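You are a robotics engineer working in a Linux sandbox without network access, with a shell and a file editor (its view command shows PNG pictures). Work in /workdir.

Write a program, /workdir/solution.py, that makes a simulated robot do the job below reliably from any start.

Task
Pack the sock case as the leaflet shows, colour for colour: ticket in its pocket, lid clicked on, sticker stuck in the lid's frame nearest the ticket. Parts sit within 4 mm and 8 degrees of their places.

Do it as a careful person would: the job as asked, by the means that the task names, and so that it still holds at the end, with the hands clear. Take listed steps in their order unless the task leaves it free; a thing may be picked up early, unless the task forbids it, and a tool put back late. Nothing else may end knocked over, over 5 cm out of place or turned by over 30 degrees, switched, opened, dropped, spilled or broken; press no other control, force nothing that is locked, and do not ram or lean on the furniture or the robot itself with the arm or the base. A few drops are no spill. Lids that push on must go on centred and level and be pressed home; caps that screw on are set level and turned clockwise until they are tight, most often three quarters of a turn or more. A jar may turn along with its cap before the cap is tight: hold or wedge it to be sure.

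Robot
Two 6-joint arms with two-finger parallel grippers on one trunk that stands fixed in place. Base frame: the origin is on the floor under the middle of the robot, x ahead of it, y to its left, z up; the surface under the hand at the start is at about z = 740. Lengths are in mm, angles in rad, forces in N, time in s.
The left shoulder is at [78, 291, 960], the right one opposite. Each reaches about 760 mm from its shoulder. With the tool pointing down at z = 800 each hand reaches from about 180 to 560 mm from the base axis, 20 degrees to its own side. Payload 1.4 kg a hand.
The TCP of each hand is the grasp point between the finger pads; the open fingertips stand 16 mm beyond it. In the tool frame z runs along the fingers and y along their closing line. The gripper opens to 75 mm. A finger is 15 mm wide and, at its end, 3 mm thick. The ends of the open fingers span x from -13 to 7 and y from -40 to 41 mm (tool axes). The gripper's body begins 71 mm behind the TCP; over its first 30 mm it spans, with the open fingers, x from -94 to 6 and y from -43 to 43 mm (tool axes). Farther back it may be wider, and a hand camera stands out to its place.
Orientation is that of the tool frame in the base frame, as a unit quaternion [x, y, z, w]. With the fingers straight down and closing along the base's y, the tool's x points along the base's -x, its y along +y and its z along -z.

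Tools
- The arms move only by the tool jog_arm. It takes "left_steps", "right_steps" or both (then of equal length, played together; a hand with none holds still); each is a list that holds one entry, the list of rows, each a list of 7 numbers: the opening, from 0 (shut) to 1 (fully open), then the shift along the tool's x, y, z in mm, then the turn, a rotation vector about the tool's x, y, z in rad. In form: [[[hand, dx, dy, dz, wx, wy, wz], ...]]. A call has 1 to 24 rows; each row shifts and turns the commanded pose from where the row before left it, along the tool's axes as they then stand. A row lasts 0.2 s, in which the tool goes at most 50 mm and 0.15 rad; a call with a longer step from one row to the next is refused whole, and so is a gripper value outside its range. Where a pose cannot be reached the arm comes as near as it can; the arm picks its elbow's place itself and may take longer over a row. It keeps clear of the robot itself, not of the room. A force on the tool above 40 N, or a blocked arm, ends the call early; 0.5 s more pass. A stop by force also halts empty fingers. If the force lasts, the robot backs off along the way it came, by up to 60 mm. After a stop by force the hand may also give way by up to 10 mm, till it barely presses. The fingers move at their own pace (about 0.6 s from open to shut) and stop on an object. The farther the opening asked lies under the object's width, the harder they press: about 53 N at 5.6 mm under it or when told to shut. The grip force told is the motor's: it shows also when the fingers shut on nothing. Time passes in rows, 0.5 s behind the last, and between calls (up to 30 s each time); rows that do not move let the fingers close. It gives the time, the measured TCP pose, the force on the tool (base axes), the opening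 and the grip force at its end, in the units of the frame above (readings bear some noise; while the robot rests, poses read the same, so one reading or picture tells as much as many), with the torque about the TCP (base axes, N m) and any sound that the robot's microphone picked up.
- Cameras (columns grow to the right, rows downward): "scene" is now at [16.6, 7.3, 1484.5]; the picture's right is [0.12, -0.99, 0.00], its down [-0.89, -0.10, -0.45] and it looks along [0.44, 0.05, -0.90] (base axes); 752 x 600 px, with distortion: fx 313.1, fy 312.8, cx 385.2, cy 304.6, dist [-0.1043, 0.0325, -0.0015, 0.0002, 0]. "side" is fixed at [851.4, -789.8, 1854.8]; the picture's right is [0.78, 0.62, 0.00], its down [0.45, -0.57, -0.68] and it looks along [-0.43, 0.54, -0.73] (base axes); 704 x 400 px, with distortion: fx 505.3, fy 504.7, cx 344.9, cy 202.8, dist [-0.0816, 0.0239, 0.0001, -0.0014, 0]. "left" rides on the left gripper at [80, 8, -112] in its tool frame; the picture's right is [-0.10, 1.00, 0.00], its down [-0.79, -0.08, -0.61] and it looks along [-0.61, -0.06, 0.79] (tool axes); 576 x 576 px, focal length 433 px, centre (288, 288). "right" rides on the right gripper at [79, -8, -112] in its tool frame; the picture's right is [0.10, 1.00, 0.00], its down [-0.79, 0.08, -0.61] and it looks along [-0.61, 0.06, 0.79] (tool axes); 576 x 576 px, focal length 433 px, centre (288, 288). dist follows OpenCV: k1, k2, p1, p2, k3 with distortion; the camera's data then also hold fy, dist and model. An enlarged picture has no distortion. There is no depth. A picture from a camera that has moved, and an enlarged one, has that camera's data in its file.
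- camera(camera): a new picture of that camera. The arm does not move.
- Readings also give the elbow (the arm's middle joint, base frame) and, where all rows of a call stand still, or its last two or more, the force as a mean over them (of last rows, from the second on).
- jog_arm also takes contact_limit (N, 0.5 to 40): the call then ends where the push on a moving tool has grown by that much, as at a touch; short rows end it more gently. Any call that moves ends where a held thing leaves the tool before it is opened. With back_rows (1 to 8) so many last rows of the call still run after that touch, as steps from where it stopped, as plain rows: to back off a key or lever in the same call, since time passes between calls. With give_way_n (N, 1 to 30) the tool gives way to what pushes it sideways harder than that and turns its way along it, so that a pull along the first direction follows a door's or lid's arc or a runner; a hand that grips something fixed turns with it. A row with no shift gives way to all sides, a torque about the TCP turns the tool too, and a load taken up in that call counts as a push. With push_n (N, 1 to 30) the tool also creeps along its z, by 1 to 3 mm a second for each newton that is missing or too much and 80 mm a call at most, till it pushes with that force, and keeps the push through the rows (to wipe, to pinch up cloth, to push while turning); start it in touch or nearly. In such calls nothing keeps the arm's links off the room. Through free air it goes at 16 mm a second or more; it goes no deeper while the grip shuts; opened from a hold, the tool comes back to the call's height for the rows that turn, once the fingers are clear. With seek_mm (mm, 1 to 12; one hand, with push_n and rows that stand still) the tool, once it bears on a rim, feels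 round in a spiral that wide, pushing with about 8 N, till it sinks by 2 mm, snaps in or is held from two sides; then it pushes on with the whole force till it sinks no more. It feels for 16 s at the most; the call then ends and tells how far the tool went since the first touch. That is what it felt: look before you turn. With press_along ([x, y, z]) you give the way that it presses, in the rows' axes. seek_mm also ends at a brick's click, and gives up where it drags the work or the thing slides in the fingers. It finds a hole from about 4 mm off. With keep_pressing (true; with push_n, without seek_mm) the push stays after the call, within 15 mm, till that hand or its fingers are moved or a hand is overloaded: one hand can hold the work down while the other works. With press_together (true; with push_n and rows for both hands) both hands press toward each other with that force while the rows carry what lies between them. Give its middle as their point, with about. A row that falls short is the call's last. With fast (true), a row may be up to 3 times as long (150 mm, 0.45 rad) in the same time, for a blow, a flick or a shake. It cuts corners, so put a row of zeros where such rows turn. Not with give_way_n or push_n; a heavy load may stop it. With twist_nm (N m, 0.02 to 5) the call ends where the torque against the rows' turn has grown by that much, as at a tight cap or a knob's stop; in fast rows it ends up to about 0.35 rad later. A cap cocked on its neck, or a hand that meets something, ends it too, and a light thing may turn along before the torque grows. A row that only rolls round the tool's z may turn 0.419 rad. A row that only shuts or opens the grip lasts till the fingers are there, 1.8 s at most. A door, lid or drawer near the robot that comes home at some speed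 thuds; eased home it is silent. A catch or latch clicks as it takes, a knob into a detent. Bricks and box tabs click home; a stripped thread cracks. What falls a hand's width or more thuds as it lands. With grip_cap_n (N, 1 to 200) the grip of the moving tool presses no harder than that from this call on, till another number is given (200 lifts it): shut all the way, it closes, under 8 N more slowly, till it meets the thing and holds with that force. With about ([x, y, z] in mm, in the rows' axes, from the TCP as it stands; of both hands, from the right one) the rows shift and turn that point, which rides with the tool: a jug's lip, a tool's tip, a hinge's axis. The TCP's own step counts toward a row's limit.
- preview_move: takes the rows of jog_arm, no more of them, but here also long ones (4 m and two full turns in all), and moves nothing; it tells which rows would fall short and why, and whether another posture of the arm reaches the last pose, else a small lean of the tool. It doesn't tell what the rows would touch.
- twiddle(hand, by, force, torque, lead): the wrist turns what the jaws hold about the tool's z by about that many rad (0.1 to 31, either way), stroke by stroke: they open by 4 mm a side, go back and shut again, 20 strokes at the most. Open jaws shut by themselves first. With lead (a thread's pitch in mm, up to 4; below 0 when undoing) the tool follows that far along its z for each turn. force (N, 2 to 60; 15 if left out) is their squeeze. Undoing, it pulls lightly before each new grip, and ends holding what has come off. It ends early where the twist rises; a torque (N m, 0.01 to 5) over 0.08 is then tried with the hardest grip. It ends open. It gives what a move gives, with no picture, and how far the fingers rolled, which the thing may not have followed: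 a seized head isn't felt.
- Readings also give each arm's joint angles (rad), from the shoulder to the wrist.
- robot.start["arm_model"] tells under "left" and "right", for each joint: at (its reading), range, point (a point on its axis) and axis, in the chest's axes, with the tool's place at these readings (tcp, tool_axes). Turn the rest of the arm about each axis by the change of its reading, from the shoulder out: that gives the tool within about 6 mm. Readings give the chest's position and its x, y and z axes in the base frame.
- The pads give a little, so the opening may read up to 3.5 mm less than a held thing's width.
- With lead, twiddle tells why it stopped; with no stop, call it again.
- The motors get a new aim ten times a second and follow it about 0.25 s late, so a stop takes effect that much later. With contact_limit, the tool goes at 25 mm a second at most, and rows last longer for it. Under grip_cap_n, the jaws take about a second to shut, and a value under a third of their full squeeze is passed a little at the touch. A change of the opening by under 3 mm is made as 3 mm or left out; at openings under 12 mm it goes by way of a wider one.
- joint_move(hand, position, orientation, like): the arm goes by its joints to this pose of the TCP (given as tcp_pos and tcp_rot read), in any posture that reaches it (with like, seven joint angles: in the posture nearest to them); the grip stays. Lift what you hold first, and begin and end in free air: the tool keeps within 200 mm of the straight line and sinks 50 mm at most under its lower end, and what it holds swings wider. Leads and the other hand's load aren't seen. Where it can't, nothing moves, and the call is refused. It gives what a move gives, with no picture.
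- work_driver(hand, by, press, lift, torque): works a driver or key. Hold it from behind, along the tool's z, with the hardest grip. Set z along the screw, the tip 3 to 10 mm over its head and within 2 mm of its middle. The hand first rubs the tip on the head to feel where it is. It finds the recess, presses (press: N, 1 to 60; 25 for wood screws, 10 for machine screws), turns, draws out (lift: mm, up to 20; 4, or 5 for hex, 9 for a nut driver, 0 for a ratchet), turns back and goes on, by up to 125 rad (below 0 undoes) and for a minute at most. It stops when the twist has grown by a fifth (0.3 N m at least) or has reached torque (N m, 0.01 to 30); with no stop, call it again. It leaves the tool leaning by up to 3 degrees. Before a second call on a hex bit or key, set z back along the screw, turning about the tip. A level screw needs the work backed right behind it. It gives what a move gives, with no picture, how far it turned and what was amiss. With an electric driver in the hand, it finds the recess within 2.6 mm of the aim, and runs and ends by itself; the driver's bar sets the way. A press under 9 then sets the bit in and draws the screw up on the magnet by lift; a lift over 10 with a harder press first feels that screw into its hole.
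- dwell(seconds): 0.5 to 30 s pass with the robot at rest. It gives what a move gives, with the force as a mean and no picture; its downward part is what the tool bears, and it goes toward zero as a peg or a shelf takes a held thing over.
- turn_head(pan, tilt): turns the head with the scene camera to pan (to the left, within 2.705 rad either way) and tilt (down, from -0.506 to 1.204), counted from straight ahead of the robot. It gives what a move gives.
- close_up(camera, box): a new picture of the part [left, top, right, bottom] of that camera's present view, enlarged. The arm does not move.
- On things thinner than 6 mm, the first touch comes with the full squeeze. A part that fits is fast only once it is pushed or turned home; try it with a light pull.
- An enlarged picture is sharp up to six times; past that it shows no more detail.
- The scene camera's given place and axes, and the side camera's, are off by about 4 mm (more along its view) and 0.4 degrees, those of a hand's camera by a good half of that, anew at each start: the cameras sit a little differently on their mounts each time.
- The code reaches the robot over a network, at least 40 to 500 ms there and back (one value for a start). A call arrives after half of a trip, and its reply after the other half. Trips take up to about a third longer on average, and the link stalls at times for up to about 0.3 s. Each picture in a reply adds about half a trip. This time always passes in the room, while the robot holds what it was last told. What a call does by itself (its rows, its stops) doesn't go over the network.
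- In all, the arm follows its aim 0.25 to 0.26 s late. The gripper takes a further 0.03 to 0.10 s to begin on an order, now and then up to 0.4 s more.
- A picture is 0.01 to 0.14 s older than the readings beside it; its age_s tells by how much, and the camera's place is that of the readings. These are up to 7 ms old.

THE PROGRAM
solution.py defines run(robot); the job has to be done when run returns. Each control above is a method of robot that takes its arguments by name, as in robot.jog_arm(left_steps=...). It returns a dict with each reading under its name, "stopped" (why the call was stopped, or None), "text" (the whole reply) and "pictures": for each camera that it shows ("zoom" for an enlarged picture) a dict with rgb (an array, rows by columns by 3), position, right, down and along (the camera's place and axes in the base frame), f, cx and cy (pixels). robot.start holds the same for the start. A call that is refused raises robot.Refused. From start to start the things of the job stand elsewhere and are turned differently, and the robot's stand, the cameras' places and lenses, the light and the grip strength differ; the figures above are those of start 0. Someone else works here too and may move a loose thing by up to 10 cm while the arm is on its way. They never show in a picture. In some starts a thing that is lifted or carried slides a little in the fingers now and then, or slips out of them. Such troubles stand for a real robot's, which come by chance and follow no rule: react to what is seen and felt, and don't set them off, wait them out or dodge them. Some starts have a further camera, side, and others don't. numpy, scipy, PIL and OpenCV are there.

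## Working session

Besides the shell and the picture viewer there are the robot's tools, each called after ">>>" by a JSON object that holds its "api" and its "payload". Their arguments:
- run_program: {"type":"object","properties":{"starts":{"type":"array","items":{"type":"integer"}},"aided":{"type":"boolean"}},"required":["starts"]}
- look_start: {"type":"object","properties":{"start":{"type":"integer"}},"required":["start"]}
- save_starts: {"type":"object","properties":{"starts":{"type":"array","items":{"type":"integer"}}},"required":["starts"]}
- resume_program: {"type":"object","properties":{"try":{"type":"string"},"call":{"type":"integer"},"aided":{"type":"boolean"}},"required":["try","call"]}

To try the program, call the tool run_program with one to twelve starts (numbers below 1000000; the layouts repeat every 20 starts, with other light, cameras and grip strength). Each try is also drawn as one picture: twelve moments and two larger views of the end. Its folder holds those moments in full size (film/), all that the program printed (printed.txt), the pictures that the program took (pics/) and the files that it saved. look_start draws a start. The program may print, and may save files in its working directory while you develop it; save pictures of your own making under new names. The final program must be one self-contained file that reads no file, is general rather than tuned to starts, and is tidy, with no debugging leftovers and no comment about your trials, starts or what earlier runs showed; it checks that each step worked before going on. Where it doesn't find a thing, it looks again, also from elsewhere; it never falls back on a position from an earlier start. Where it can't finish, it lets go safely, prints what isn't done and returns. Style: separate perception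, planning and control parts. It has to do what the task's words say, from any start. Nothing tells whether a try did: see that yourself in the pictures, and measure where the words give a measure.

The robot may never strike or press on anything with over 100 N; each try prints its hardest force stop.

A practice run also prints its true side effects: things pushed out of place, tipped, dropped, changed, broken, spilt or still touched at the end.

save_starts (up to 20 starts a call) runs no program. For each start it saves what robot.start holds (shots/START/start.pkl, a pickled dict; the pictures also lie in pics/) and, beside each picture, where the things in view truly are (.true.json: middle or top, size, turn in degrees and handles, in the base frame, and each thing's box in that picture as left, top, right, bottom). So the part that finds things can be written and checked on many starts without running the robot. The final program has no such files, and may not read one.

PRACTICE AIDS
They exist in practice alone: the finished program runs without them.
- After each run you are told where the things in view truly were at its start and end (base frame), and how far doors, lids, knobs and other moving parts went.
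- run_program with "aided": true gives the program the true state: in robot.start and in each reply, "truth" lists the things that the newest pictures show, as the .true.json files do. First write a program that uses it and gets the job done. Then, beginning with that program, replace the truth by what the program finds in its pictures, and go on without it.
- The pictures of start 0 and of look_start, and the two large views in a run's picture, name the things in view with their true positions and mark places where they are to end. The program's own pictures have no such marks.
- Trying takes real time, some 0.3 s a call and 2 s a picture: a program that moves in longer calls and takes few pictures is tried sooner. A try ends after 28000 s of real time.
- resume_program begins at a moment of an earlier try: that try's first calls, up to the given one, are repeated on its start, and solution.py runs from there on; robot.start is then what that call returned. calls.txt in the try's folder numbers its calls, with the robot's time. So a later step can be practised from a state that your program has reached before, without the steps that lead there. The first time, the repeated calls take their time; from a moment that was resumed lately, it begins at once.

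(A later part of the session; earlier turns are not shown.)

```bash
cd /workdir; wc -l src/*; cat src/l_cards.py
```

```text
   102 src/a_geometry.py
    71 src/b_kinematics.py
   270 src/c_view.py
   191 src/d_shapes.py
   223 src/e_rolls.py
    57 src/f_calibration.py
   260 src/g_planning.py
   322 src/h_control.py
   301 src/j_bench.py
   171 src/k_job.py
   266 src/l_cards.py
   218 src/m_rolls.py
   279 src/n_lid.py
    71 src/o_run.py
  2802 total
class CardStep:
    """A card goes from the rack into a narrow place, its near corner first."""

    WIDTHS = DIVIDER_WIDTHS
    seat_doubt, tolerance = (1, 1, 3, 1.5, 0.5, 0.5), 12.0

    def __init__(self, bench, card, places, mouth, play):
        self.bench, self.card, self.places, self.mouth, self.play = bench, card, places, mouth, play
        self.name = f"the {card.name} in its place"
        self.released = False
        self.amiss = None

    def take(self):
        bench, card = self.bench, self.card
        if self.released and self.done():
            return None
        bench.find_case()
        if self.amiss is None:
            bench.find_rack()
        source = bench.rack @ card.in_rack if self.amiss is None else bench.case @ self.amiss
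        move = feasible(plan_card(bench.arms, card, source, [bench.case @ T for T in self.places],
                                  bench.obstacles()), card.name)
        arm, grasp = move.arm, inverse(source) @ move.pick
        arm.grip(CARD_GAP)
        arm.travel(raised(move.pick, 50), TRAVEL_HEIGHT)
        source = self.sight(arm, arm.look())
        tc("source", source)  #D
        hand = close_on(arm, source @ grasp, source, self.WIDTHS, card.name)
        bench.racked = [other for other in bench.racked if other is not card]
        self.released = False
        load = Load(arm, pinched(hand, source, grasp), inverse(bench.case) @ move.place @ inverse(grasp),
                    self.WIDTHS)
        arm.move(raised(arm.pose, 35), step=8, free=False)
        tc("lifted", load.pose, arm)  #D
        return load

    def sight(self, arm, view):
        """The card's pose, in the rack or where it stands amiss, as a hand's camera shows it."""
        bench, card = self.bench, self.card
        if self.amiss is None:
            shape, T = card.racked, bench.sight_rack(arm, view) @ card.in_rack
        else:
            shape, T = card.top, bench.sight_case(arm, view, least=0.45) @ self.amiss
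        root = spread(1, 1, 0.5, 0.3, 0.5, 0.4, T) * (1 if self.amiss is None else 2)
        fit = locate(view, shape, T, root, draws=1500, first=8)
        print("   racked", round(fit.share, 2), fit.count, xyt(inverse(T) @ fit.T))  #D
        dump("racked", view, (shape, fit.T))  #D
        if fit.share < 0.33 * bench.strictness:
            raise Trouble(f"the {card.name} isn't seen where it should stand")
        return fit.T

    def corner(self, load):
        """The card's near lower corner."""
        return shift(y=np.sign(inverse(load.held)[1, 3]) * self.card.length / 2)

    def aim(self, load, case, gap, height, tilt=0.0, side=0.0, swing=0.0):
        """The hand's pose with the card's near lower corner that far from its end of the place.

        The far end is higher by tilt and to the side by swing.
        """
        corner, length = self.corner(load), self.card.length
        end = np.sign(corner[1, 3])
        return load.hand(case @ load.place @ shift(side, end * (self.play - gap), height) @ corner
                         @ turn(end * np.array([-tilt, 0, swing]) / length) @ inverse(corner))

    def where(self, load, case):
        """The gap and the height of the card's near lower corner."""
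        corner = self.corner(load)
        _, along, height = (inverse(case @ load.place @ corner) @ load.pose @ corner)[:3, 3]
        print("   at", np.round([_, self.play - along * np.sign(corner[1, 3]), height], 1), xyt(inverse(case @ load.place) @ load.pose)[3:], load.arm.force)  #D
        return self.play - along * np.sign(corner[1, 3]), height

    def sight_case(self, load, view, doubt=1.0):
        return self.bench.sight_case(load.arm, view, [apply(load.pose, self.card.corners())], doubt=doubt)

    def steady(self, load, case, T, within, tries=8):
        return load.arm.settle(T, within, (load.held @ self.corner(load))[:3, 3], case @ load.place, tries)

    def seat(self, load, case, gap):
        """Pushes the card home and lets go, unless it is held up."""
        arm = load.arm
        arm.move(self.aim(load, case, gap, -7), step=5, free=False)
        if self.where(load, case)[1] > 10:
            return False
        tc("seated", load.pose, arm)  #D
        arm.relax()
        arm.grip(CARD_GAP)
        self.released = True
        arm.move(raised(arm.pose, 30), step=10, free=False)
        return True

    def tipped(self, seat):
        """Poses, with their doubt, in which a card may stand askew."""
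        return []

    def done(self):
        """Looks whether the card is down; if it stands amiss, notes how."""
        bench, card = self.bench, self.card
        if not self.released:
            return False
        bench.find_case()
        seat = bench.case @ self.places[0]
        guesses = [(seat, spread(*self.seat_doubt, seat))] + self.tipped(seat)
        fits = [locate(bench.shown, card.top, T, root, draws=2500, first=8) for T, root in guesses]
        fit = max(fits, key=lambda fit: fit.score)
        off = np.linalg.norm(apply(inverse(seat) @ fit.T, card.corners()) - card.corners(), axis=1).max()
        print("  seated", round(fit.share, 2), xyt(inverse(seat) @ fit.T), round(off, 1), [round(f.score) for f in fits])  #D
        dump("seated", bench.shown, (card.top, fit.T))  #D
        if fit.share < 0.35 * bench.strictness:
            raise Trouble(f"the {card.name} isn't seen in the case")
        self.amiss = inverse(bench.case) @ fit.T if off > self.tolerance else None
        return self.amiss is None


class DividerStep(CardStep):
    """The near corner goes under the rim and up to the wall; then the far end clears its wall."""

    TILT = 22.0

    def __init__(self, bench, card, place, gate):
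        self.between_guides = abs(place[0, 0]) > 0.5
        span = CASE_INNER[1] if self.between_guides else CASE_INNER[0]
        super().__init__(bench, card, either_way(place), CASE_RIM - CASE_FLOOR, span - card.length / 2)
        self.gate = gate
        if self.between_guides:
            self.seat_doubt, self.tolerance = (2.5, 1, 0.3, 0.1, 0.5, 1), 4.2

    def tipped(self, seat):
        """A divider that covers the rim at one end stands on the floor with the other."""
        half, guesses = self.card.length / 2, []
        for end in (-1, 1):
            if card_on_rim(self.bench.shown, seat @ shift(0, -end * (half + self.play + 1.4), self.mouth)):
                foot = seat @ shift(y=end * (half - 10))
                T = foot @ turn(-X * end * np.arcsin(self.mouth / (2 * half - 10))) @ shift(y=-end * half)
                guesses.append((T, carry((T - foot)[:3, 3]) @ spread(4, 8, 0.3, 0.6, 1, 1.5, seat)))
        return guesses

    def heights(self, load, case):
        """How high over the floor the near and the far lower corner are."""
        self.where(load, case)  #D
        corner = self.corner(load)[:3, 3]
        return apply(inverse(case @ load.place) @ load.pose, [corner, -corner])[:, 2]

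    def look(self, load):
        """Looks how the card now lies in the hand, and returns the case's pose."""
        view = load.arm.look()
        load.check_pivot(view, self.card.top)
        return self.sight_case(load, view, 2.0)

    def put(self, load):
        bench, arm = self.bench, load.arm
        arm.travel(self.aim(load, bench.case, 4, self.mouth + 16, self.TILT), TRAVEL_HEIGHT + 15)
        view = arm.look()
        load.check(view, self.card.held, self.card.name, (2, 0.5, 1.2, 0.5, 0.9, 0.12), 0.3)
        case = self.sight_case(load, view)
        tc("hover", load.pose, arm, case)  #D
        for gap, push, depth in ((4.5, 4, 7), (8, 6, 5), (11, 8, 9)):
            self.enter(load, case, gap, push, depth)
            case = self.look(load)
            if self.heights(load, case).max() < self.mouth - 2 and self.lower(load, case):
                return
            arm.move(self.aim(load, case, 1, self.mouth + 2, self.TILT), step=4, free=False)
            case = self.look(load)
        raise Trouble(f"the {self.card.name} doesn't go down")

    def enter(self, load, case, gap, push, depth):
        """Pushes the near corner against its wall and, still pushing, takes the far end under the rim."""
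        arm, mouth = load.arm, self.mouth
        over, inside = (self.aim(load, case, gap, height, self.TILT) for height in (mouth + 5, mouth - depth))
        arm.move(over, step=5, free=False)
        self.steady(load, case, over, (0.8, 1, 1.5, 0.7, 0.7, 0.3))
        arm.move(inside, step=4, free=False)
        self.steady(load, case, inside, (1, 2, 3, 1.5, 1.5, 0.4), 3)
        self.where(load, case)  #D
        arm.move(self.aim(load, case, -push, mouth - depth, self.TILT), step=3, free=False)
        self.where(load, case)  #D
        ends = np.full(2, mouth - 9.0)
        for _ in range(3):
            arm.move(self.aim(load, case, 0.5 - push, ends[0], ends[1] - ends[0]), step=3, free=False)
            high = self.heights(load, case) - (mouth - 9)
            if high.max() < 4:
                break
            ends -= 0.7 * high

    def lower(self, load, case):
        """Sweeps the card sideways till both ends have found their slots, and seats it."""
        arm, gate = load.arm, self.gate
        gap = min(self.where(load, case)[0], 1.5) + 0.4 * (not self.between_guides)
        for sweep, start in ((1.5, 0), (3.0, 7), (4.5, 0)):
            level_over = self.aim(load, case, gap, gate - start)
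            arm.move(level_over, step=4, free=False)
            if not start:
                self.steady(load, case, level_over, (0.7, 3, 5, 1, 1, 0.25), 5)
            arm.move(*[self.aim(load, case, gap - 0.7, gate - max(4 + 2 * k, start),
                                **{"swing": 1.5 * side} if self.between_guides else {"side": side})
                       for k, side in enumerate(sweep * np.array([0, 1, -1, 1, -1, 0]))], step=2, free=False)
            case = self.look(load)
            near, far = self.heights(load, case)
            if far > self.mouth - 4:
                return False
            if near < gate - 7 and far < gate - 3 and self.seat(load, case, gap):
                return True
        return False


class TicketStep(CardStep):
    """The ticket is measured in the hand over the bare mat, where it shows best."""

    TILT, WIDTHS = 12.0, PAPER_WIDTHS
    seat_doubt, tolerance = (0.3, 1, 0.3, 0.7, 4, 0.7), 6.8

    def __init__(self, bench):
        super().__init__(bench, TICKET, [POCKET], POCKET_TOP - POCKET[2, 3], SLOT_HALF - TICKET.length / 2)

    def put(self, load):
        bench, arm, mouth = self.bench, load.arm, self.mouth
        over = self.aim(load, bench.case, 7, mouth + 18, self.TILT)
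        beside = bench.case @ shift(-32, 70 * np.sign(arm.kinematics.base[1]), 25) @ inverse(bench.case)
        arm.travel(beside @ over, TRAVEL_HEIGHT + 15)
        load.check(arm.look(), TICKET.held, "ticket", (1.5, 0.4, 1.2, 0.6, 1, 0.5), 0.35)
        tc("beside", load.pose, arm)  #D
        arm.move(raised(over, 25), over, step=10)
        case = self.sight_case(load, arm.look())
        tc("hover", load.pose, arm, case)  #D
        for side in (-0.6, -1.8, 0.6, -0.6, -2.6, 1.6):
            case = self.enter(load, case, side)
            if self.where(load, case)[1] < mouth - 3 and self.lower(load, case):
                bench.ticket_in = True
                return
        raise Trouble("the ticket doesn't go into its pocket")

    def enter(self, load, case, side):
        """Creeps down with the near corner, that far beside the slot, and feels for it; returns the case's pose."""
        def aim(height, aside=0.0):
            return self.aim(load, case, 7, self.mouth + height, self.TILT, side=side + aside)

        load.arm.move(raised(load.arm.pose, max((aim(7) - load.arm.pose)[2, 3], 0)), aim(7), step=4, free=False)
        self.steady(load, case, aim(7), (0.8, 1.5, 1.5, 1, 1, 0.6), 4)
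        case = self.sight_case(load, load.arm.look())
        for height, tries in ((5, 6), (2.5, 6), (0, 4), (-2.5, 3), (-5, 2)):
            self.steady(load, case, aim(height), (0.5, 1.5, 1.0, 1, 1, 0.6), tries)
            self.where(load, case)  #D
        for start, end in ((0, 0), (0, 3.5), (3.5, -3.5)):
            load.arm.move(aim(-7.5, start), aim(-7.5, end), step=1.2, free=False)
            if self.where(load, case)[1] < self.mouth - 3:
                break
        return case

    def lower(self, load, case):
        """Takes the near corner to its end of the slot and the far one in, and seats the ticket there."""
        load.arm.move(*[self.aim(load, case, gap, self.mouth - depth, tilt)
                        for gap, depth, tilt in ((-3.5, 8, self.TILT), (-3, 9, 0), (-1.5, 15, 0))], step=3, free=False)
        gap, height = self.where(load, case)
        aside = (inverse(self.sight_case(load, load.arm.look()) @ load.place) @ load.pose)[0, 3]
        print("   aside", round(aside, 1))  #D
        return height < self.mouth - 7 and abs(aside) < 3.2 and self.seat(load, case, gap + 0.5)

    def done(self):
        """A ticket whose top is too far forward stands on the mat before its pocket."""
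        if super().done():
            return True
        if self.amiss is not None and apply(self.amiss, Z * TICKET.height)[0] < POCKET_FRONT:
            self.amiss = shift(POCKET_FRONT - 1, self.amiss[1, 3])
        return False
```

View /workdir/runs/045_start158/film.png

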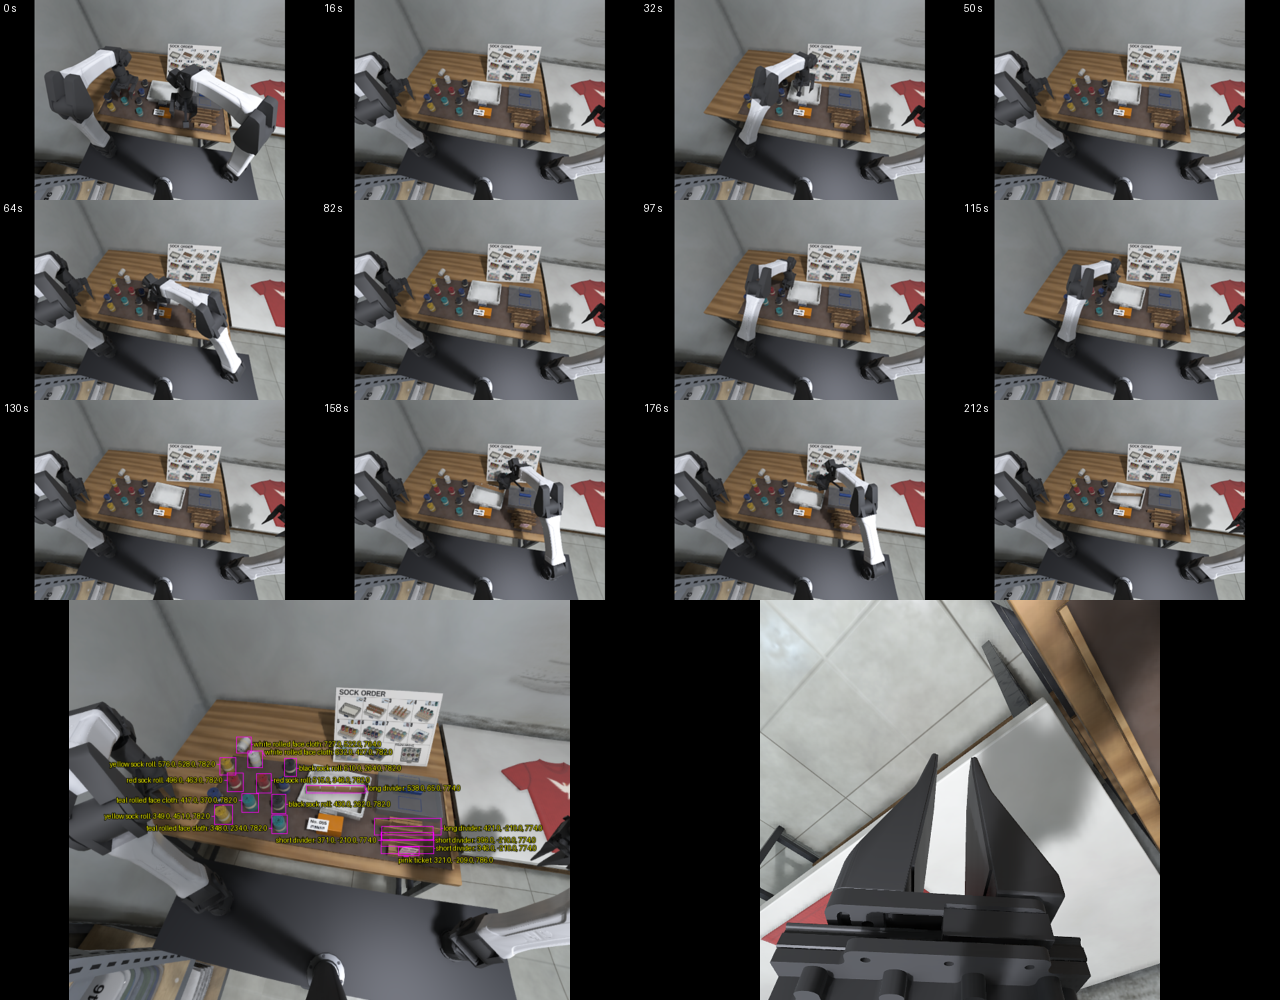

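```bash
cd /workdir; ls runs/045_start158 runs/045_start158/pics | head -100; cat dev/mont.py; cat src/j_bench.py
```

```text
runs/045_start158:
calls.txt
film
film.png
pics
printed.txt
solution.py

runs/045_start158/pics:
000_left.json
000_left.png
000_right.json
000_right.png
000_scene.json
000_scene.png
000_side.json
000_side.png
008_zoom.json
008_zoom.png
009_zoom.json
009_zoom.png
010_zoom.json
010_zoom.png
011_zoom.json
011_zoom.png
013_zoom.json
013_zoom.png
014_zoom.json
014_zoom.png
015_zoom.json
015_zoom.png
016_zoom.json
016_zoom.png
017_zoom.json
017_zoom.png
021_left.json
021_left.png
024_left.json
024_left.png
028_left.json
028_left.png
031_left.json
031_left.png
039_right.json
039_right.png
042_right.json
042_right.png
046_right.json
046_right.png
049_right.json
049_right.png
058_left.json
058_left.png
090_zoom.json
090_zoom.png
091_zoom.json
091_zoom.png
092_zoom.json
092_zoom.png
097_right.json
097_right.png
106_right.json
106_right.png
116_right.json
116_right.png
127_right.json
127_right.png
136_zoom.json
136_zoom.png
137_zoom.json
137_zoom.png
138_zoom.json
138_zoom.png
139_zoom.json
139_zoom.png
140_zoom.json
140_zoom.png
141_zoom.json
141_zoom.png
142_zoom.json
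142_zoom.png
143_zoom.json
143_zoom.png
144_zoom.json
144_zoom.png
145_zoom.json
145_zoom.png
import sys,cv2,numpy as np,glob
def mont(ims,cols,h=None):
    h=h or ims[0].shape[0]
    ims=[cv2.resize(i,(int(i.shape[1]*h/i.shape[0]),h),interpolation=cv2.INTER_AREA if h<i.shape[0] else cv2.INTER_CUBIC) for i in ims]
    R=[np.hstack(ims[i:i+cols]) for i in range(0,len(ims),cols)]; w=max(r.shape[1] for r in R)
    return np.vstack([np.pad(r,((0,0),(0,w-r.shape[1]),(0,0))) for r in R])
if __name__=='__main__':
    d,cols,h=sys.argv[1],int(sys.argv[2]),int(sys.argv[3]); ims=[]
    d=glob.glob(f'/workdir/runs/{d}*')[0]
    for n in sys.argv[4:]:
        f=(glob.glob(f'{d}/pics/{int(n):03d}_*.png') if n.isdigit() else glob.glob(f'{d}/{n}'))[0]; im=cv2.imread(f); cv2.putText(im,n,(4,18),0,.6,(0,255,255),2); ims.append(im)
    cv2.imwrite('/workdir/view/a.png',mont(ims,cols,h))
# =============================================================================================
# The job
# =============================================================================================

TRAVEL_HEIGHT = 900.0


def dump(name, view, *pairs):  #D
    im = view.rgb.copy()  #D
    for shape, T in pairs:  #D
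        P, uv, n = project_edges(view, shape.seen_from(view, T), T); ok = view.shows(uv)  #D
        off = edge_offsets(view.feature(shape.feature), uv, n, 3, shape.contrast)  #D
        for u, o, s in zip(uv, off, ok):  #D
            if np.abs(u).max() < 3000: cv2.circle(im, (int((u[0]-.5)*16), int((u[1]-.5)*16)), 12, (0,0,255) if not s else (0,255,0) if abs(o) < 1 else (255,0,0), -1, cv2.LINE_AA, 4)  #D
    dump.n = getattr(dump, "n", 0) + 1  #D
    cv2.imwrite("d%03d_%s.png" % (dump.n, name), im[..., ::-1])  #D
    import pickle; maps, view._maps = view._maps, {}  #D
    pickle.dump((view.__dict__, [T for _, T in pairs]), open("d%03d_%s.pkl" % (dump.n, name), "wb")); view._maps = maps  #D
def xyt(T): return np.round(np.r_[T[:3, 3], rotvec(T[:3, :3]) / DEG], 1)  #D
def tr(label, load, case):  #D
    things = Arm.truth["things"] if isinstance(Arm.truth, dict) else Arm.truth  #D
    mine = inverse(case @ load.place) @ load.pose; R = load.place[:3, :3]; out = ""  #D
    if things:  #D
        divs = [t for t in things if "divider" in t["name"] and t["centre"][1] > case[1, 3] - 100]  #D
        if len(divs) == 5: tr.case = np.r_[np.mean([t["centre"][:2] for t in divs], 0), MAT]  #D
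        t = min(things, key=lambda t: np.linalg.norm(np.array(t["centre"]) - load.pose[:3, 3]))  #D
        if hasattr(tr, "case"): out = (np.array(t["centre"]) - tr.case - load.place[:3, 3] - R @ mine[:3, 3], t["tilt"])  #D
    print("   TR", label, np.round(R @ mine[:3, 3], 1), np.round(R @ rotvec(mine[:3, :3]) / DEG, 1), "truth-belief", out)  #D
def tc(label, T, arm=None, case=None):  #D
    if arm is not None and Arm.truth is not None: arm.robot.camera(camera="scene") if 0 else arm.jog([[arm.opening, 0, 0, 0, 0, 0, 0]])  #D
    things = Arm.truth["things"] if isinstance(Arm.truth, dict) else Arm.truth  #D
    things = [t for t in things or [] if "roll" not in t["name"]]  #D
    if not things: return  #D
    c = apply(T, (0, 0, 21)); t = min(things, key=lambda t: np.linalg.norm(np.array(t["centre"]) - c))  #D
    if "ticket" in t["name"]: c = apply(T, (0, 0, 33))  #D
    print("   TC", label, "belief", np.round(c, 1), "truth-belief", np.round(np.array(t["centre"]) - c, 1), "tilt", round(np.arccos(min(T[2, 2], 1)) / DEG, 1), t.get("tilt"), "yaw", round(heading(T) / DEG, 1), t.get("turn", t.get("yaw")), "" if case is None else xyt(case))  #D
np.set_printoptions(suppress=True, precision=2, linewidth=170)  #D


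class Bench:
    """The robot, what it knows of the things before it, and the looks that keep that true."""

    def __init__(self, robot):
        self.robot = robot
        self.left, self.right = self.arms = [Arm(robot, side) for side in ("left", "right")]
        self.scene = SceneCamera(robot)
        self.case = self.leaflet = self.rack = self.lid = self.block = self.shown = None
        self.racked = LONG_DIVIDERS + SHORT_DIVIDERS
        self.loose, self.packed, self.vacated = [], [], []
        self.mat = None
        self.ticket_in = False
        self.strictness = 1.0

    def park(self, arm):
        side = np.sign(arm.kinematics.base[1])
        place = shift(270, side * 490, 980) @ tool(side * 45 * DEG)
        if np.abs(difference(arm.pose, place)[:3]).max() > 40:
            arm.travel(place, TRAVEL_HEIGHT + 40 * arm.holds())
            arm.restate(arm.kinematics.solve(arm.command))

    def stand_back(self):
        for arm in self.arms:
            try:
                self.park(arm)
            except Trouble:
                arm.come_free()
                self.park(arm)

    def open_hands(self):
        for arm in self.arms:
            if arm.holds():
                arm.grip(arm.gap + 14)

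    def obstacles(self, handled=None):
        """What the hands keep clear of; the fingers may go to the handled roll."""
        things = [Obstacle(self.case, CASE_FLANGE, CASE_RIM, hollow=True),
                  Obstacle(self.leaflet, (100, 280), 350)]
        things += [roll_obstacle(self.case @ cell) for cell in self.packed]
        things += [roll_obstacle(roll.T, roll is handled) for roll in self.loose]
        if self.rack is not None:
            things.append(Obstacle(self.rack, (RACK_HALF[0], 114), 46, hollow=True))
        if self.lid is not None:
            things += [Obstacle(self.lid, LID_HALF, LID_TOP, hollow=True),
                       Obstacle(self.lid, HANDLE_HALF, LID_TOP + HANDLE_HEIGHT, hollow=True)]
        if self.block is not None:
            things.append(Obstacle(self.block @ shift(-4, 14), (34, 59), BLOCK_TOP, hollow=True))
        if self.ticket_in:
            things.append(Obstacle(self.case @ POCKET, (1, TICKET.length / 2), TICKET.height))
        return things

    def hand_views(self, target, distance=330.0):
        """Each hand that is free and can look at a place, with its picture of it."""
        for arm in self.arms:
            toward = np.arctan2(*(target - arm.kinematics.base)[1::-1])
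            T = plan_view(arm, target, toward, distance, [] if self.case is None else self.obstacles())
            if T is not None and not arm.holds():
                arm.travel(T, TRAVEL_HEIGHT)
                view = arm.look()
                self.park(arm)
                yield arm, view

    def find(self, what, shape, last, region, half, shares, mark=None, doubt=spread(4, 4, yaw=3), leans=False):
        """Finds a thing where it was last seen, else by its mark round the region, also by hand.

        shares are the parts of its edges that make a find sure, and that are enough at a pinch.
        """
        def inspect(view, T):
            fit = locate(view, shape, T, doubt, draws=2500, keep=6)
            if leans and fit.share < shares[0]:
                leaning = locate_leaning(view, shape, T)
                fit = leaning if leaning.share >= shares[0] else fit
            print("  find", what, xyt(fit.T), round(fit.share, 2))  #D
            dump(what, view, (shape, fit.T))  #D
            return fit, view

        def finds():
            if last is not None:
                yield inspect(self.scene.look(last, np.add(half, 25)), last)
            wide, root = self.scene.look(region, np.add(half, (200, 260))), spread(75, 90, yaw=11)
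            for _, view in itertools.chain([(None, wide)], self.hand_views(region[:3, 3])):
                for x in search(view, mark or shape, region, root, draws=40000, first=9, keep=3):
                    T = displaced(region, root @ x)
                    yield inspect(self.scene.look(T, np.add(half, 25)), T)
                    if view is not wide:
                        yield inspect(view, T)
                if best[0].share >= shares[1]:
                    return

        best, region = None, region if last is None else last
        for find in finds():
            if best is None or find[0].share > best[0].share:
                best = find
            if best[0].share >= shares[0]:
                break
        if best[0].share < shares[1]:
            raise Trouble(f"the {what} isn't found")
        self.shown = best[1]
        return best[0].T

    def find_case(self):
        """Finds the case; the first time, it also tells the scene camera's error."""
        first = self.case is None
        doubt = spread(4, 4, 6, 0.5, 0.5, 3) if first else spread(4, 4, yaw=3)
        seen = self.find("case", CASE, self.case, level(480, 0, MAT), (112, 125), (0.72, 0.45), doubt=doubt)
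        if first:
            seen, self.scene.correction = corrected_eye(self.shown, seen)
            self.shown.T = self.scene.correction @ self.shown.T
            self.leaflet = seen @ shift(130, -200, TABLE - MAT) @ turn(Y * 25 * DEG) @ shift(100)
            self.mat, self.scene.white = seen, case_white(self.shown, seen)
        self.case = seen

    def find_rack(self):
        self.rack = self.find("rack", rack_shape(self.racked), self.rack, self.case @ shift(-150, -280),
                              (80, 115), (0.66, 0.4), doubt=spread(14, 6, yaw=3))

    def find_lid(self):
        self.lid = self.find("lid", LID, self.lid, self.case @ shift(0, -280), LID_HALF, (0.85, 0.6), HANDLE,
                             leans=True)

    def find_block(self):
        self.block = self.find("sticker's block", BLOCK, self.block, self.case @ shift(-150), (45, 75),
                               (0.68, 0.35))

    def roll_views(self):
        """Pictures of where the rolls wait, from the head and then from the hands."""
        yield self.scene.look(self.mat @ shift(-50, 230), (280, 330))
        for _, view in self.hand_views(apply(self.mat, (-20, 260, 40)), 400.0):
            yield view

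    def find_rolls(self, wanted=None):
        """Finds the rolls that stand outside the cells; for a wanted colour it looks farther."""
        self.loose = []
        tops = self.mat @ shift(-50, 200, ROLL_HALF + GROOVE_TOP)
        for view in self.roll_views():
            spirals = [(*spiral, sense) for sense in (1, -1)
                       for spiral in find_spirals(view, tops, (330, 420), sense)]
            for strength, top, sense in sorted(spirals, key=lambda spiral: -spiral[0]):
                known = [roll.T for roll in self.loose] + [self.case @ cell for cell in self.packed]
                roll = Roll(roll_colour(view, top), top @ shift(z=-GROOVE_TOP), sense)
                if all(np.linalg.norm((T - top)[:2, 3]) > 30 for T in known) and stands(view, roll, strength):
                    self.loose.append(roll)
            print("  rolls", [(r.colour[:3], *np.round(r.T[:2, 3]).astype(int).tolist()) + ("down",) * (r.sense < 0) for r in self.loose])  #D
            if wanted is None or self.standing(wanted):
                return

    def standing(self, colour):
        return [roll for roll in self.loose if roll.colour == colour]

    def ground(self, point):
        """The height of what a loose roll rests on: the dividers, the mat or the table beyond it."""
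        if (np.abs(apply(inverse(self.case), point)[:2]) < CASE_INNER).all():
            return MAT + CASE_FLOOR + LONG_DIVIDERS[0].height
        return MAT if apply(inverse(self.mat), point)[0] < MAT_EDGE else TABLE

    def find_lying_roll(self, colour, laid=None):
        """The pose of a roll that lies on its side; laid is how it was last put down."""
        for view in self.roll_views():
            for roll in self.loose:
                view.cover(roll_outline(roll.T), 2)
            found = find_lying(view, self.mat @ shift(-50, 200, 20), (330, 420), colour, self.ground)
            fit, T = max(found, key=lambda roll: roll[0], default=(0, None))
            print("  lying", fit, T is not None and xyt(T)[:3])  #D
            if fit > 0.72 * self.strictness ** 0.5:
                near = self.scene.look(pose(p=T[:3, 3] - 30 * Z), (70, 70))
                T = refine_lying(near, T, 4)[1]
                print("  top", top_evidence(near, T), top_evidence(view, T)); dump("lying", near)  #D
                evidence = top_evidence(near, T) + top_evidence(view, T)
                if laid is not None:
                    evidence += 0.2 * laid[:3, 2] @ T[:3, 2]
                return T if evidence > 0 else T @ turn(X * np.pi)
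        raise Trouble(f"no {colour} roll is found")

    def free_spots(self):
        """The clearest places on that part of the mat where rolls stand or have stood."""
        stood = np.array(self.vacated + [roll.T[:2, 3] for roll in self.loose])
        ground = cv2.convexHull(stood.astype(np.float32))
        spots = lattice(*(np.arange(low, high, 8.0) for low, high in zip(stood.min(0), stood.max(0))), (MAT + 20,))
        spots = spots[[cv2.pointPolygonTest(ground, tuple(spot[:2]), False) >= 0 for spot in spots]]
        clear = np.min([thing.distance(spots) for thing in self.obstacles()], 0)
        order = np.argsort(np.linalg.norm(spots[:, :2] - stood.mean(0), axis=1) / 10 - np.minimum(clear, 90))
        return distinct(spots[order][clear[order] > 40, :2], np.eye(2), 45, 8)

    def sight(self, arm, view, shape, T, root, what, least, **options):
        """Finds a thing in a hand's picture, near where it is expected; root is that pose's doubt."""
        fit = locate(view, shape, T, combined(arm.doubt(T[:3, 3]), root), **options)
        print("   sight", what, round(fit.share, 2), fit.count, xyt(inverse(T) @ fit.T))  #D
        dump(what, view, (shape, fit.T))  #D
        if fit.share < least * self.strictness:
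            raise Trouble(f"the {arm.side} hand's camera doesn't show the {what} where it should be")
        return fit

    def sight_case(self, arm, view, covered=(), least=0.5, doubt=1.0):
        """The case's pose as a hand's camera shows it, but for the bodies that cover it."""
        for points in list(covered) + [roll_outline(self.case @ cell) for cell in self.packed] + [
                roll_outline(roll.T) for roll in self.loose]:
            view.cover(points)
        root = doubt * spread(1, 1, yaw=0.5)
        return self.sight(arm, view, CASE, self.case, root, "case", least, draws=2500).T

    def sight_rack(self, arm, view):
        """The rack's pose as a hand's camera shows it; its long edges would hide a shift along them."""
        shape = rack_shape(self.racked)
        fit = self.sight(arm, view, shape, self.rack, spread(2, 2, yaw=1), "rack", 0.35)
        other = locate(view, shape, fit.T, spread(1, 40, 1, yaw=2, axes=fit.T))
        if other.score > fit.score + 20 and np.linalg.norm((other.T - fit.T)[:3, 3]) > 10:
            raise Trouble("the rack has been moved")
        return fit.T

    def sight_roll(self, arm, view, roll):
        """A standing roll's pose as a hand's camera shows it: by its spiral, and then by its outline."""
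        top, root = roll.T @ shift(z=GROOVE_TOP), spread(2, 2, 1, yaw=4)
        tops = find_spirals(view, top, (10, 10), roll.sense, 0.45)
        if not tops:
            return self.sight(arm, view, roll_shape(view, roll.T, roll.sense), roll.T, root,
                              f"{roll.colour} roll", 0.45).T
        T, root = sighted(view, roll.T, combined(arm.doubt(top[:3, 3]), root), top[:3, 3], tops[0][1][:3, 3])
        fit = locate(view, roll_shape(view, T, roll.sense), T, root, draws=1500, first=8)
        print("   sight", roll.colour, "roll", round(fit.share, 2), round(tops[0][0], 2), (T - roll.T)[:3, 3], (fit.T - roll.T)[:3, 3])  #D
        dump(roll.colour + " roll", view, (roll_shape(view, T, roll.sense), fit.T))  #D
        return fit.T if fit.share > 0.4 else T

    def sight_lid(self, arm, least=0.55):
        return self.sight(arm, arm.look(), LID, self.lid, spread(2, 2, 1, yaw=0.5), "lid", least).T

    def calibrate(self, arm):
        """Learns the arm's errors from views of the case, and its camera's from its fingers."""
        centre = apply(self.case, (0, 0, 30))
        toward = np.arctan2(*(centre - arm.kinematics.base)[1::-1])
        square = heading(self.case)
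        across = square - np.sign(arm.kinematics.base[1]) * np.pi / 2
        sights = []
        for yaw, distance in ((toward, 330), (square, 280), (across, 300), (toward, 240)):
            T = plan_view(arm, centre, yaw, distance, self.obstacles())
            if T is None:
                continue
            arm.travel(T, TRAVEL_HEIGHT)
            view = arm.look()
            fit = locate(view, CASE, self.case, arm.doubt(self.case[:3, 3]),
                         draws=4000 if sights else 20000, first=14 if sights else 25, keep=6)
            print("  cal", xyt(T)[:3], round(fit.share, 2), fit.count, np.round(difference(self.case, fit.T) * [1, 1, 1, 57, 57, 57], 1))  #D
            dump("cal", view, (CASE, fit.T))  #D
            if fit.share < 0.5:
                continue
            eye, arm.white = self.case @ inverse(fit.T) @ view.T, case_white(view, fit.T)
            B = carry(arm.pose[:3, 3] - fit.T[:3, 3])
            sights.append((arm.q, eye, 4 * B @ fit.cov @ B.T, view))
            arm.calibration.learn(arm.q, eye @ inverse(arm.mount), sights[-1][2])
        if len(sights) < 2:
            raise Trouble(f"the {arm.side} hand's camera doesn't show the case")
        for *_, view in sights:
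            view.T, view.mask = arm.given_mount, np.zeros_like(view.mask)
        fingers = refine([sight[3] for sight in sights], finger_shape(arm.gap), np.eye(4),
                         spread(3, 3, 3), reaches=(16, 12, 8, 5, 3, 2, 2))
        print("  fingers", xyt(fingers.T)[:3], round(fingers.share, 2))  #D
        arm.mount = inverse(fingers.T) @ arm.given_mount
        arm.calibration = Calibration(arm.kinematics)
        for q, eye, cov, _ in sights:
            arm.calibration.learn(q, eye @ inverse(arm.mount), cov)
        print("  offsets", arm.calibration.offsets / DEG)  #D
```

```bash
cd /workdir; python3 dev/mont.py 045_start158 3 576 97 106 116 127 90 137; cat src/k_job.py
```

```text
class Load:
    """A thing in a hand: its pose there, its place in the case's frame, and where it was taken."""

    def __init__(self, arm, held, place, widths):
        self.arm, self.held, self.place, self.thinnest = arm, held, place, widths[0]
        self.as_taken, self.source = held, arm.pose
        self.unseen = 0

    @property
    def pose(self):
        return self.arm.pose @ self.held

    def kept(self):
        """Paper is too thin to be felt; it counts as lost when it has twice not been seen."""
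        return self.arm.holds() and self.arm.gap >= self.thinnest and (self.thinnest > 0 or self.unseen < 2)

    def hand(self, T):
        """The hand's pose that brings the thing to T."""
        return T @ inverse(self.held)

    def check(self, view, shape, what, slip, least=0.5):
        """Measures anew where the thing lies in the hand; slip is its doubt in the hand's axes.

        It may have slid farther between the pads, but only a slide across the line of sight shows.
        """
        if not self.kept():
            raise Trouble(f"the {what} has slipped out of the {self.arm.side} hand")
        hand = self.arm.pose
        T = hand @ self.as_taken
        across = np.cross(hand[:3, 1], T[:3, 3] - view.eye)
        root = spread(*slip, axes=hand)
        wide = combined(root, spread(pitch=3 * slip[4], axes=hand), np.c_[np.r_[7 * unit(across), 0, 0, 0]])
        fit, slid = (locate(view, shape, T, carry((T - hand)[:3, 3]) @ doubt, draws=2500, first=10)
                     for doubt in (root, wide))
        print("   held", round(fit.share, 2), round(fit.score), xyt(inverse(T) @ fit.T), "|", round(slid.share, 2), round(slid.score), xyt(inverse(T) @ slid.T))  #D
        if slid.score > fit.score + 7:
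            fit = slid
        dump("held", view, (shape, fit.T))  #D
        if fit.share < least:
            self.unseen += 1
            raise Trouble(f"the {what} isn't seen in the {self.arm.side} hand")
        self.held = inverse(hand) @ fit.T

    def check_pivot(self, view, shape):
        """Measures by how much a card has turned in its own plane, about the pads."""
        T, pads = self.pose, apply(self.arm.pose, 8 * Z)
        root = carry(T[:3, 3] - pads) @ spread(0.2, 0.2, 0.2, 3, 0.1, 0.1, T)
        fit = locate(view, shape, T, root, draws=500, first=8)
        turned = inverse(T) @ fit.T
        print("   pivot", round(fit.share, 2), fit.count, xyt(turned)[3])  #D
        if fit.share > 0.6 and abs(rotvec(turned[:3, :3])[0]) > 0.8 * DEG:
            self.held, self.as_taken = self.held @ turned, self.as_taken @ turned

    def put_back(self):
        self.arm.travel(raised(self.source, 45), TRAVEL_HEIGHT + 30)
        self.arm.move(raised(self.source, 2), step=5, free=False)
        self.arm.grip(self.arm.gap + 14)
        self.arm.move(raised(self.source, 45), step=10, free=False)


def feasible(move, what):
    print("  plan", what, move.arm.side, round(move.merit, 2), "pitch", round(np.arccos(np.clip(-move.pick[2, 2], -1, 1)) / DEG))  #D
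    if move.merit <= -0.1:
        raise Trouble(f"no hand can move the {what}")
    return move


def close_on(arm, T, axes, widths, what, force=200.0, within=(0.8, 2, 1.5, 1.5, 0.7, 0.6)):
    """Lowers the open hand to a grasp and shuts it; returns where it stood just before."""
    opened = arm.opening * arm.FULL_GAP
    arm.move(raised(T, 22), step=10)
    arm.settle(raised(T, 22), 2 * np.array(within), axes=axes, tries=4)
    arm.move(T, step=8)
    if (arm.pose - T)[2, 3] < 7:
        arm.settle(T, within, axes=axes, tries=7)
    if np.linalg.norm(difference(arm.pose, T)[:3]) > 5:
        arm.failures.append(T)
        raise Trouble(f"the fingers don't get round the {what}")
    before = arm.pose
    arm.grip(0, force)
    print("   gap", arm.gap, xyt(inverse(T) @ arm.pose))  #D
    if not widths[0] < arm.gap < widths[1]:
        arm.grip(opened)
        raise Trouble(f"the fingers missed the {what}")
    return before


def pinched(hand, T, grasp):
    """The pose in the hand of a thing at T, which the shutting fingers centre and square up."""
    off = difference(grasp, inverse(T) @ hand)
    return inverse(displaced(grasp, off * (0, 1, 1, 1, 0, 0)))


class Preparation:
    """Finds the things, learns the arms' errors, and slides within reach what lies beyond it."""

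    name = "the things found and within reach"

    def __init__(self, bench):
        self.bench, self.calibrated = bench, []
        self.slides = None

    def take(self):
        bench = self.bench
        bench.find_case()
        bench.find_rack()
        bench.find_lid()
        bench.find_block()
        bench.find_rolls()
        for arm in bench.arms:
            if arm not in self.calibrated:
                bench.calibrate(arm)
                self.calibrated.append(arm)
                bench.park(arm)
        if self.slides is None:
            self.slides = plan_room(bench.arms, bench.case, bench.lid, bench.rack, bench.block,
                                    bench.obstacles())
        while self.slides:
            what, start, goal = self.slides[0]
            now = {"case": self.slide_case, "lid": self.slide_lid, "rack": self.slide_rack}[what](goal)
            if abs((goal - now)[:2, 3] @ unit((goal - start)[:2, 3])) > 8 and bench.strictness == 1:
                raise Trouble(f"the {what} hasn't slid as far as it should")
            self.slides.pop(0)

    def slide(self, move, sight, T, gap, widths, lift, what):
        """Slides a thing at T over the mat."""
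        arm = feasible(move, what).arm
        arm.grip(gap)
        arm.travel(raised(move.pick, 45), TRAVEL_HEIGHT)
        seen = sight(arm) @ inverse(T)
        close_on(arm, seen @ move.pick, np.eye(4), widths, what, within=(1.5, 1.5, 1.5, 2, 2, 2))
        try:
            arm.drag(seen @ move.place, lift)
            print("   slid", xyt(inverse(seen @ move.place) @ arm.pose))  #D
        finally:
            arm.grip(gap)
        arm.move(raised(arm.pose, 30), step=10, free=False)
        self.bench.park(arm)

    def slide_case(self, goal):
        bench = self.bench
        self.slide(plan_case_slide(bench.arms, bench.case, goal, bench.obstacles()),
                   lambda arm: bench.sight_case(arm, arm.look()), bench.case, RIM_GAP, (0.5, 6), 1.5, "case")
        bench.case = goal
        bench.find_case()
        return bench.case

    def slide_lid(self, goal):
        bench = self.bench
        self.slide(plan_lid(bench.arms, bench.lid, goal, bench.obstacles()),
                   bench.sight_lid, bench.lid, HANDLE_GAP, HANDLE_WIDTHS, 3.0, "lid")
        bench.lid = goal
        bench.find_lid()
        return bench.lid

    def slide_rack(self, goal):
        """Only across its slots does the rack go with a divider."""
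        bench = self.bench
        goal = bench.rack @ shift((inverse(bench.rack) @ goal)[0, 3])
        self.slide(plan_rack_slide(bench.arms, bench.rack, bench.racked[1], goal, bench.obstacles()),
                   lambda arm: bench.sight_rack(arm, arm.look()), bench.rack, CARD_GAP, DIVIDER_WIDTHS, 4.5, "rack")
        bench.rack = goal
        bench.find_rack()
        return bench.rack

    def done(self):
        return self.slides == []
```

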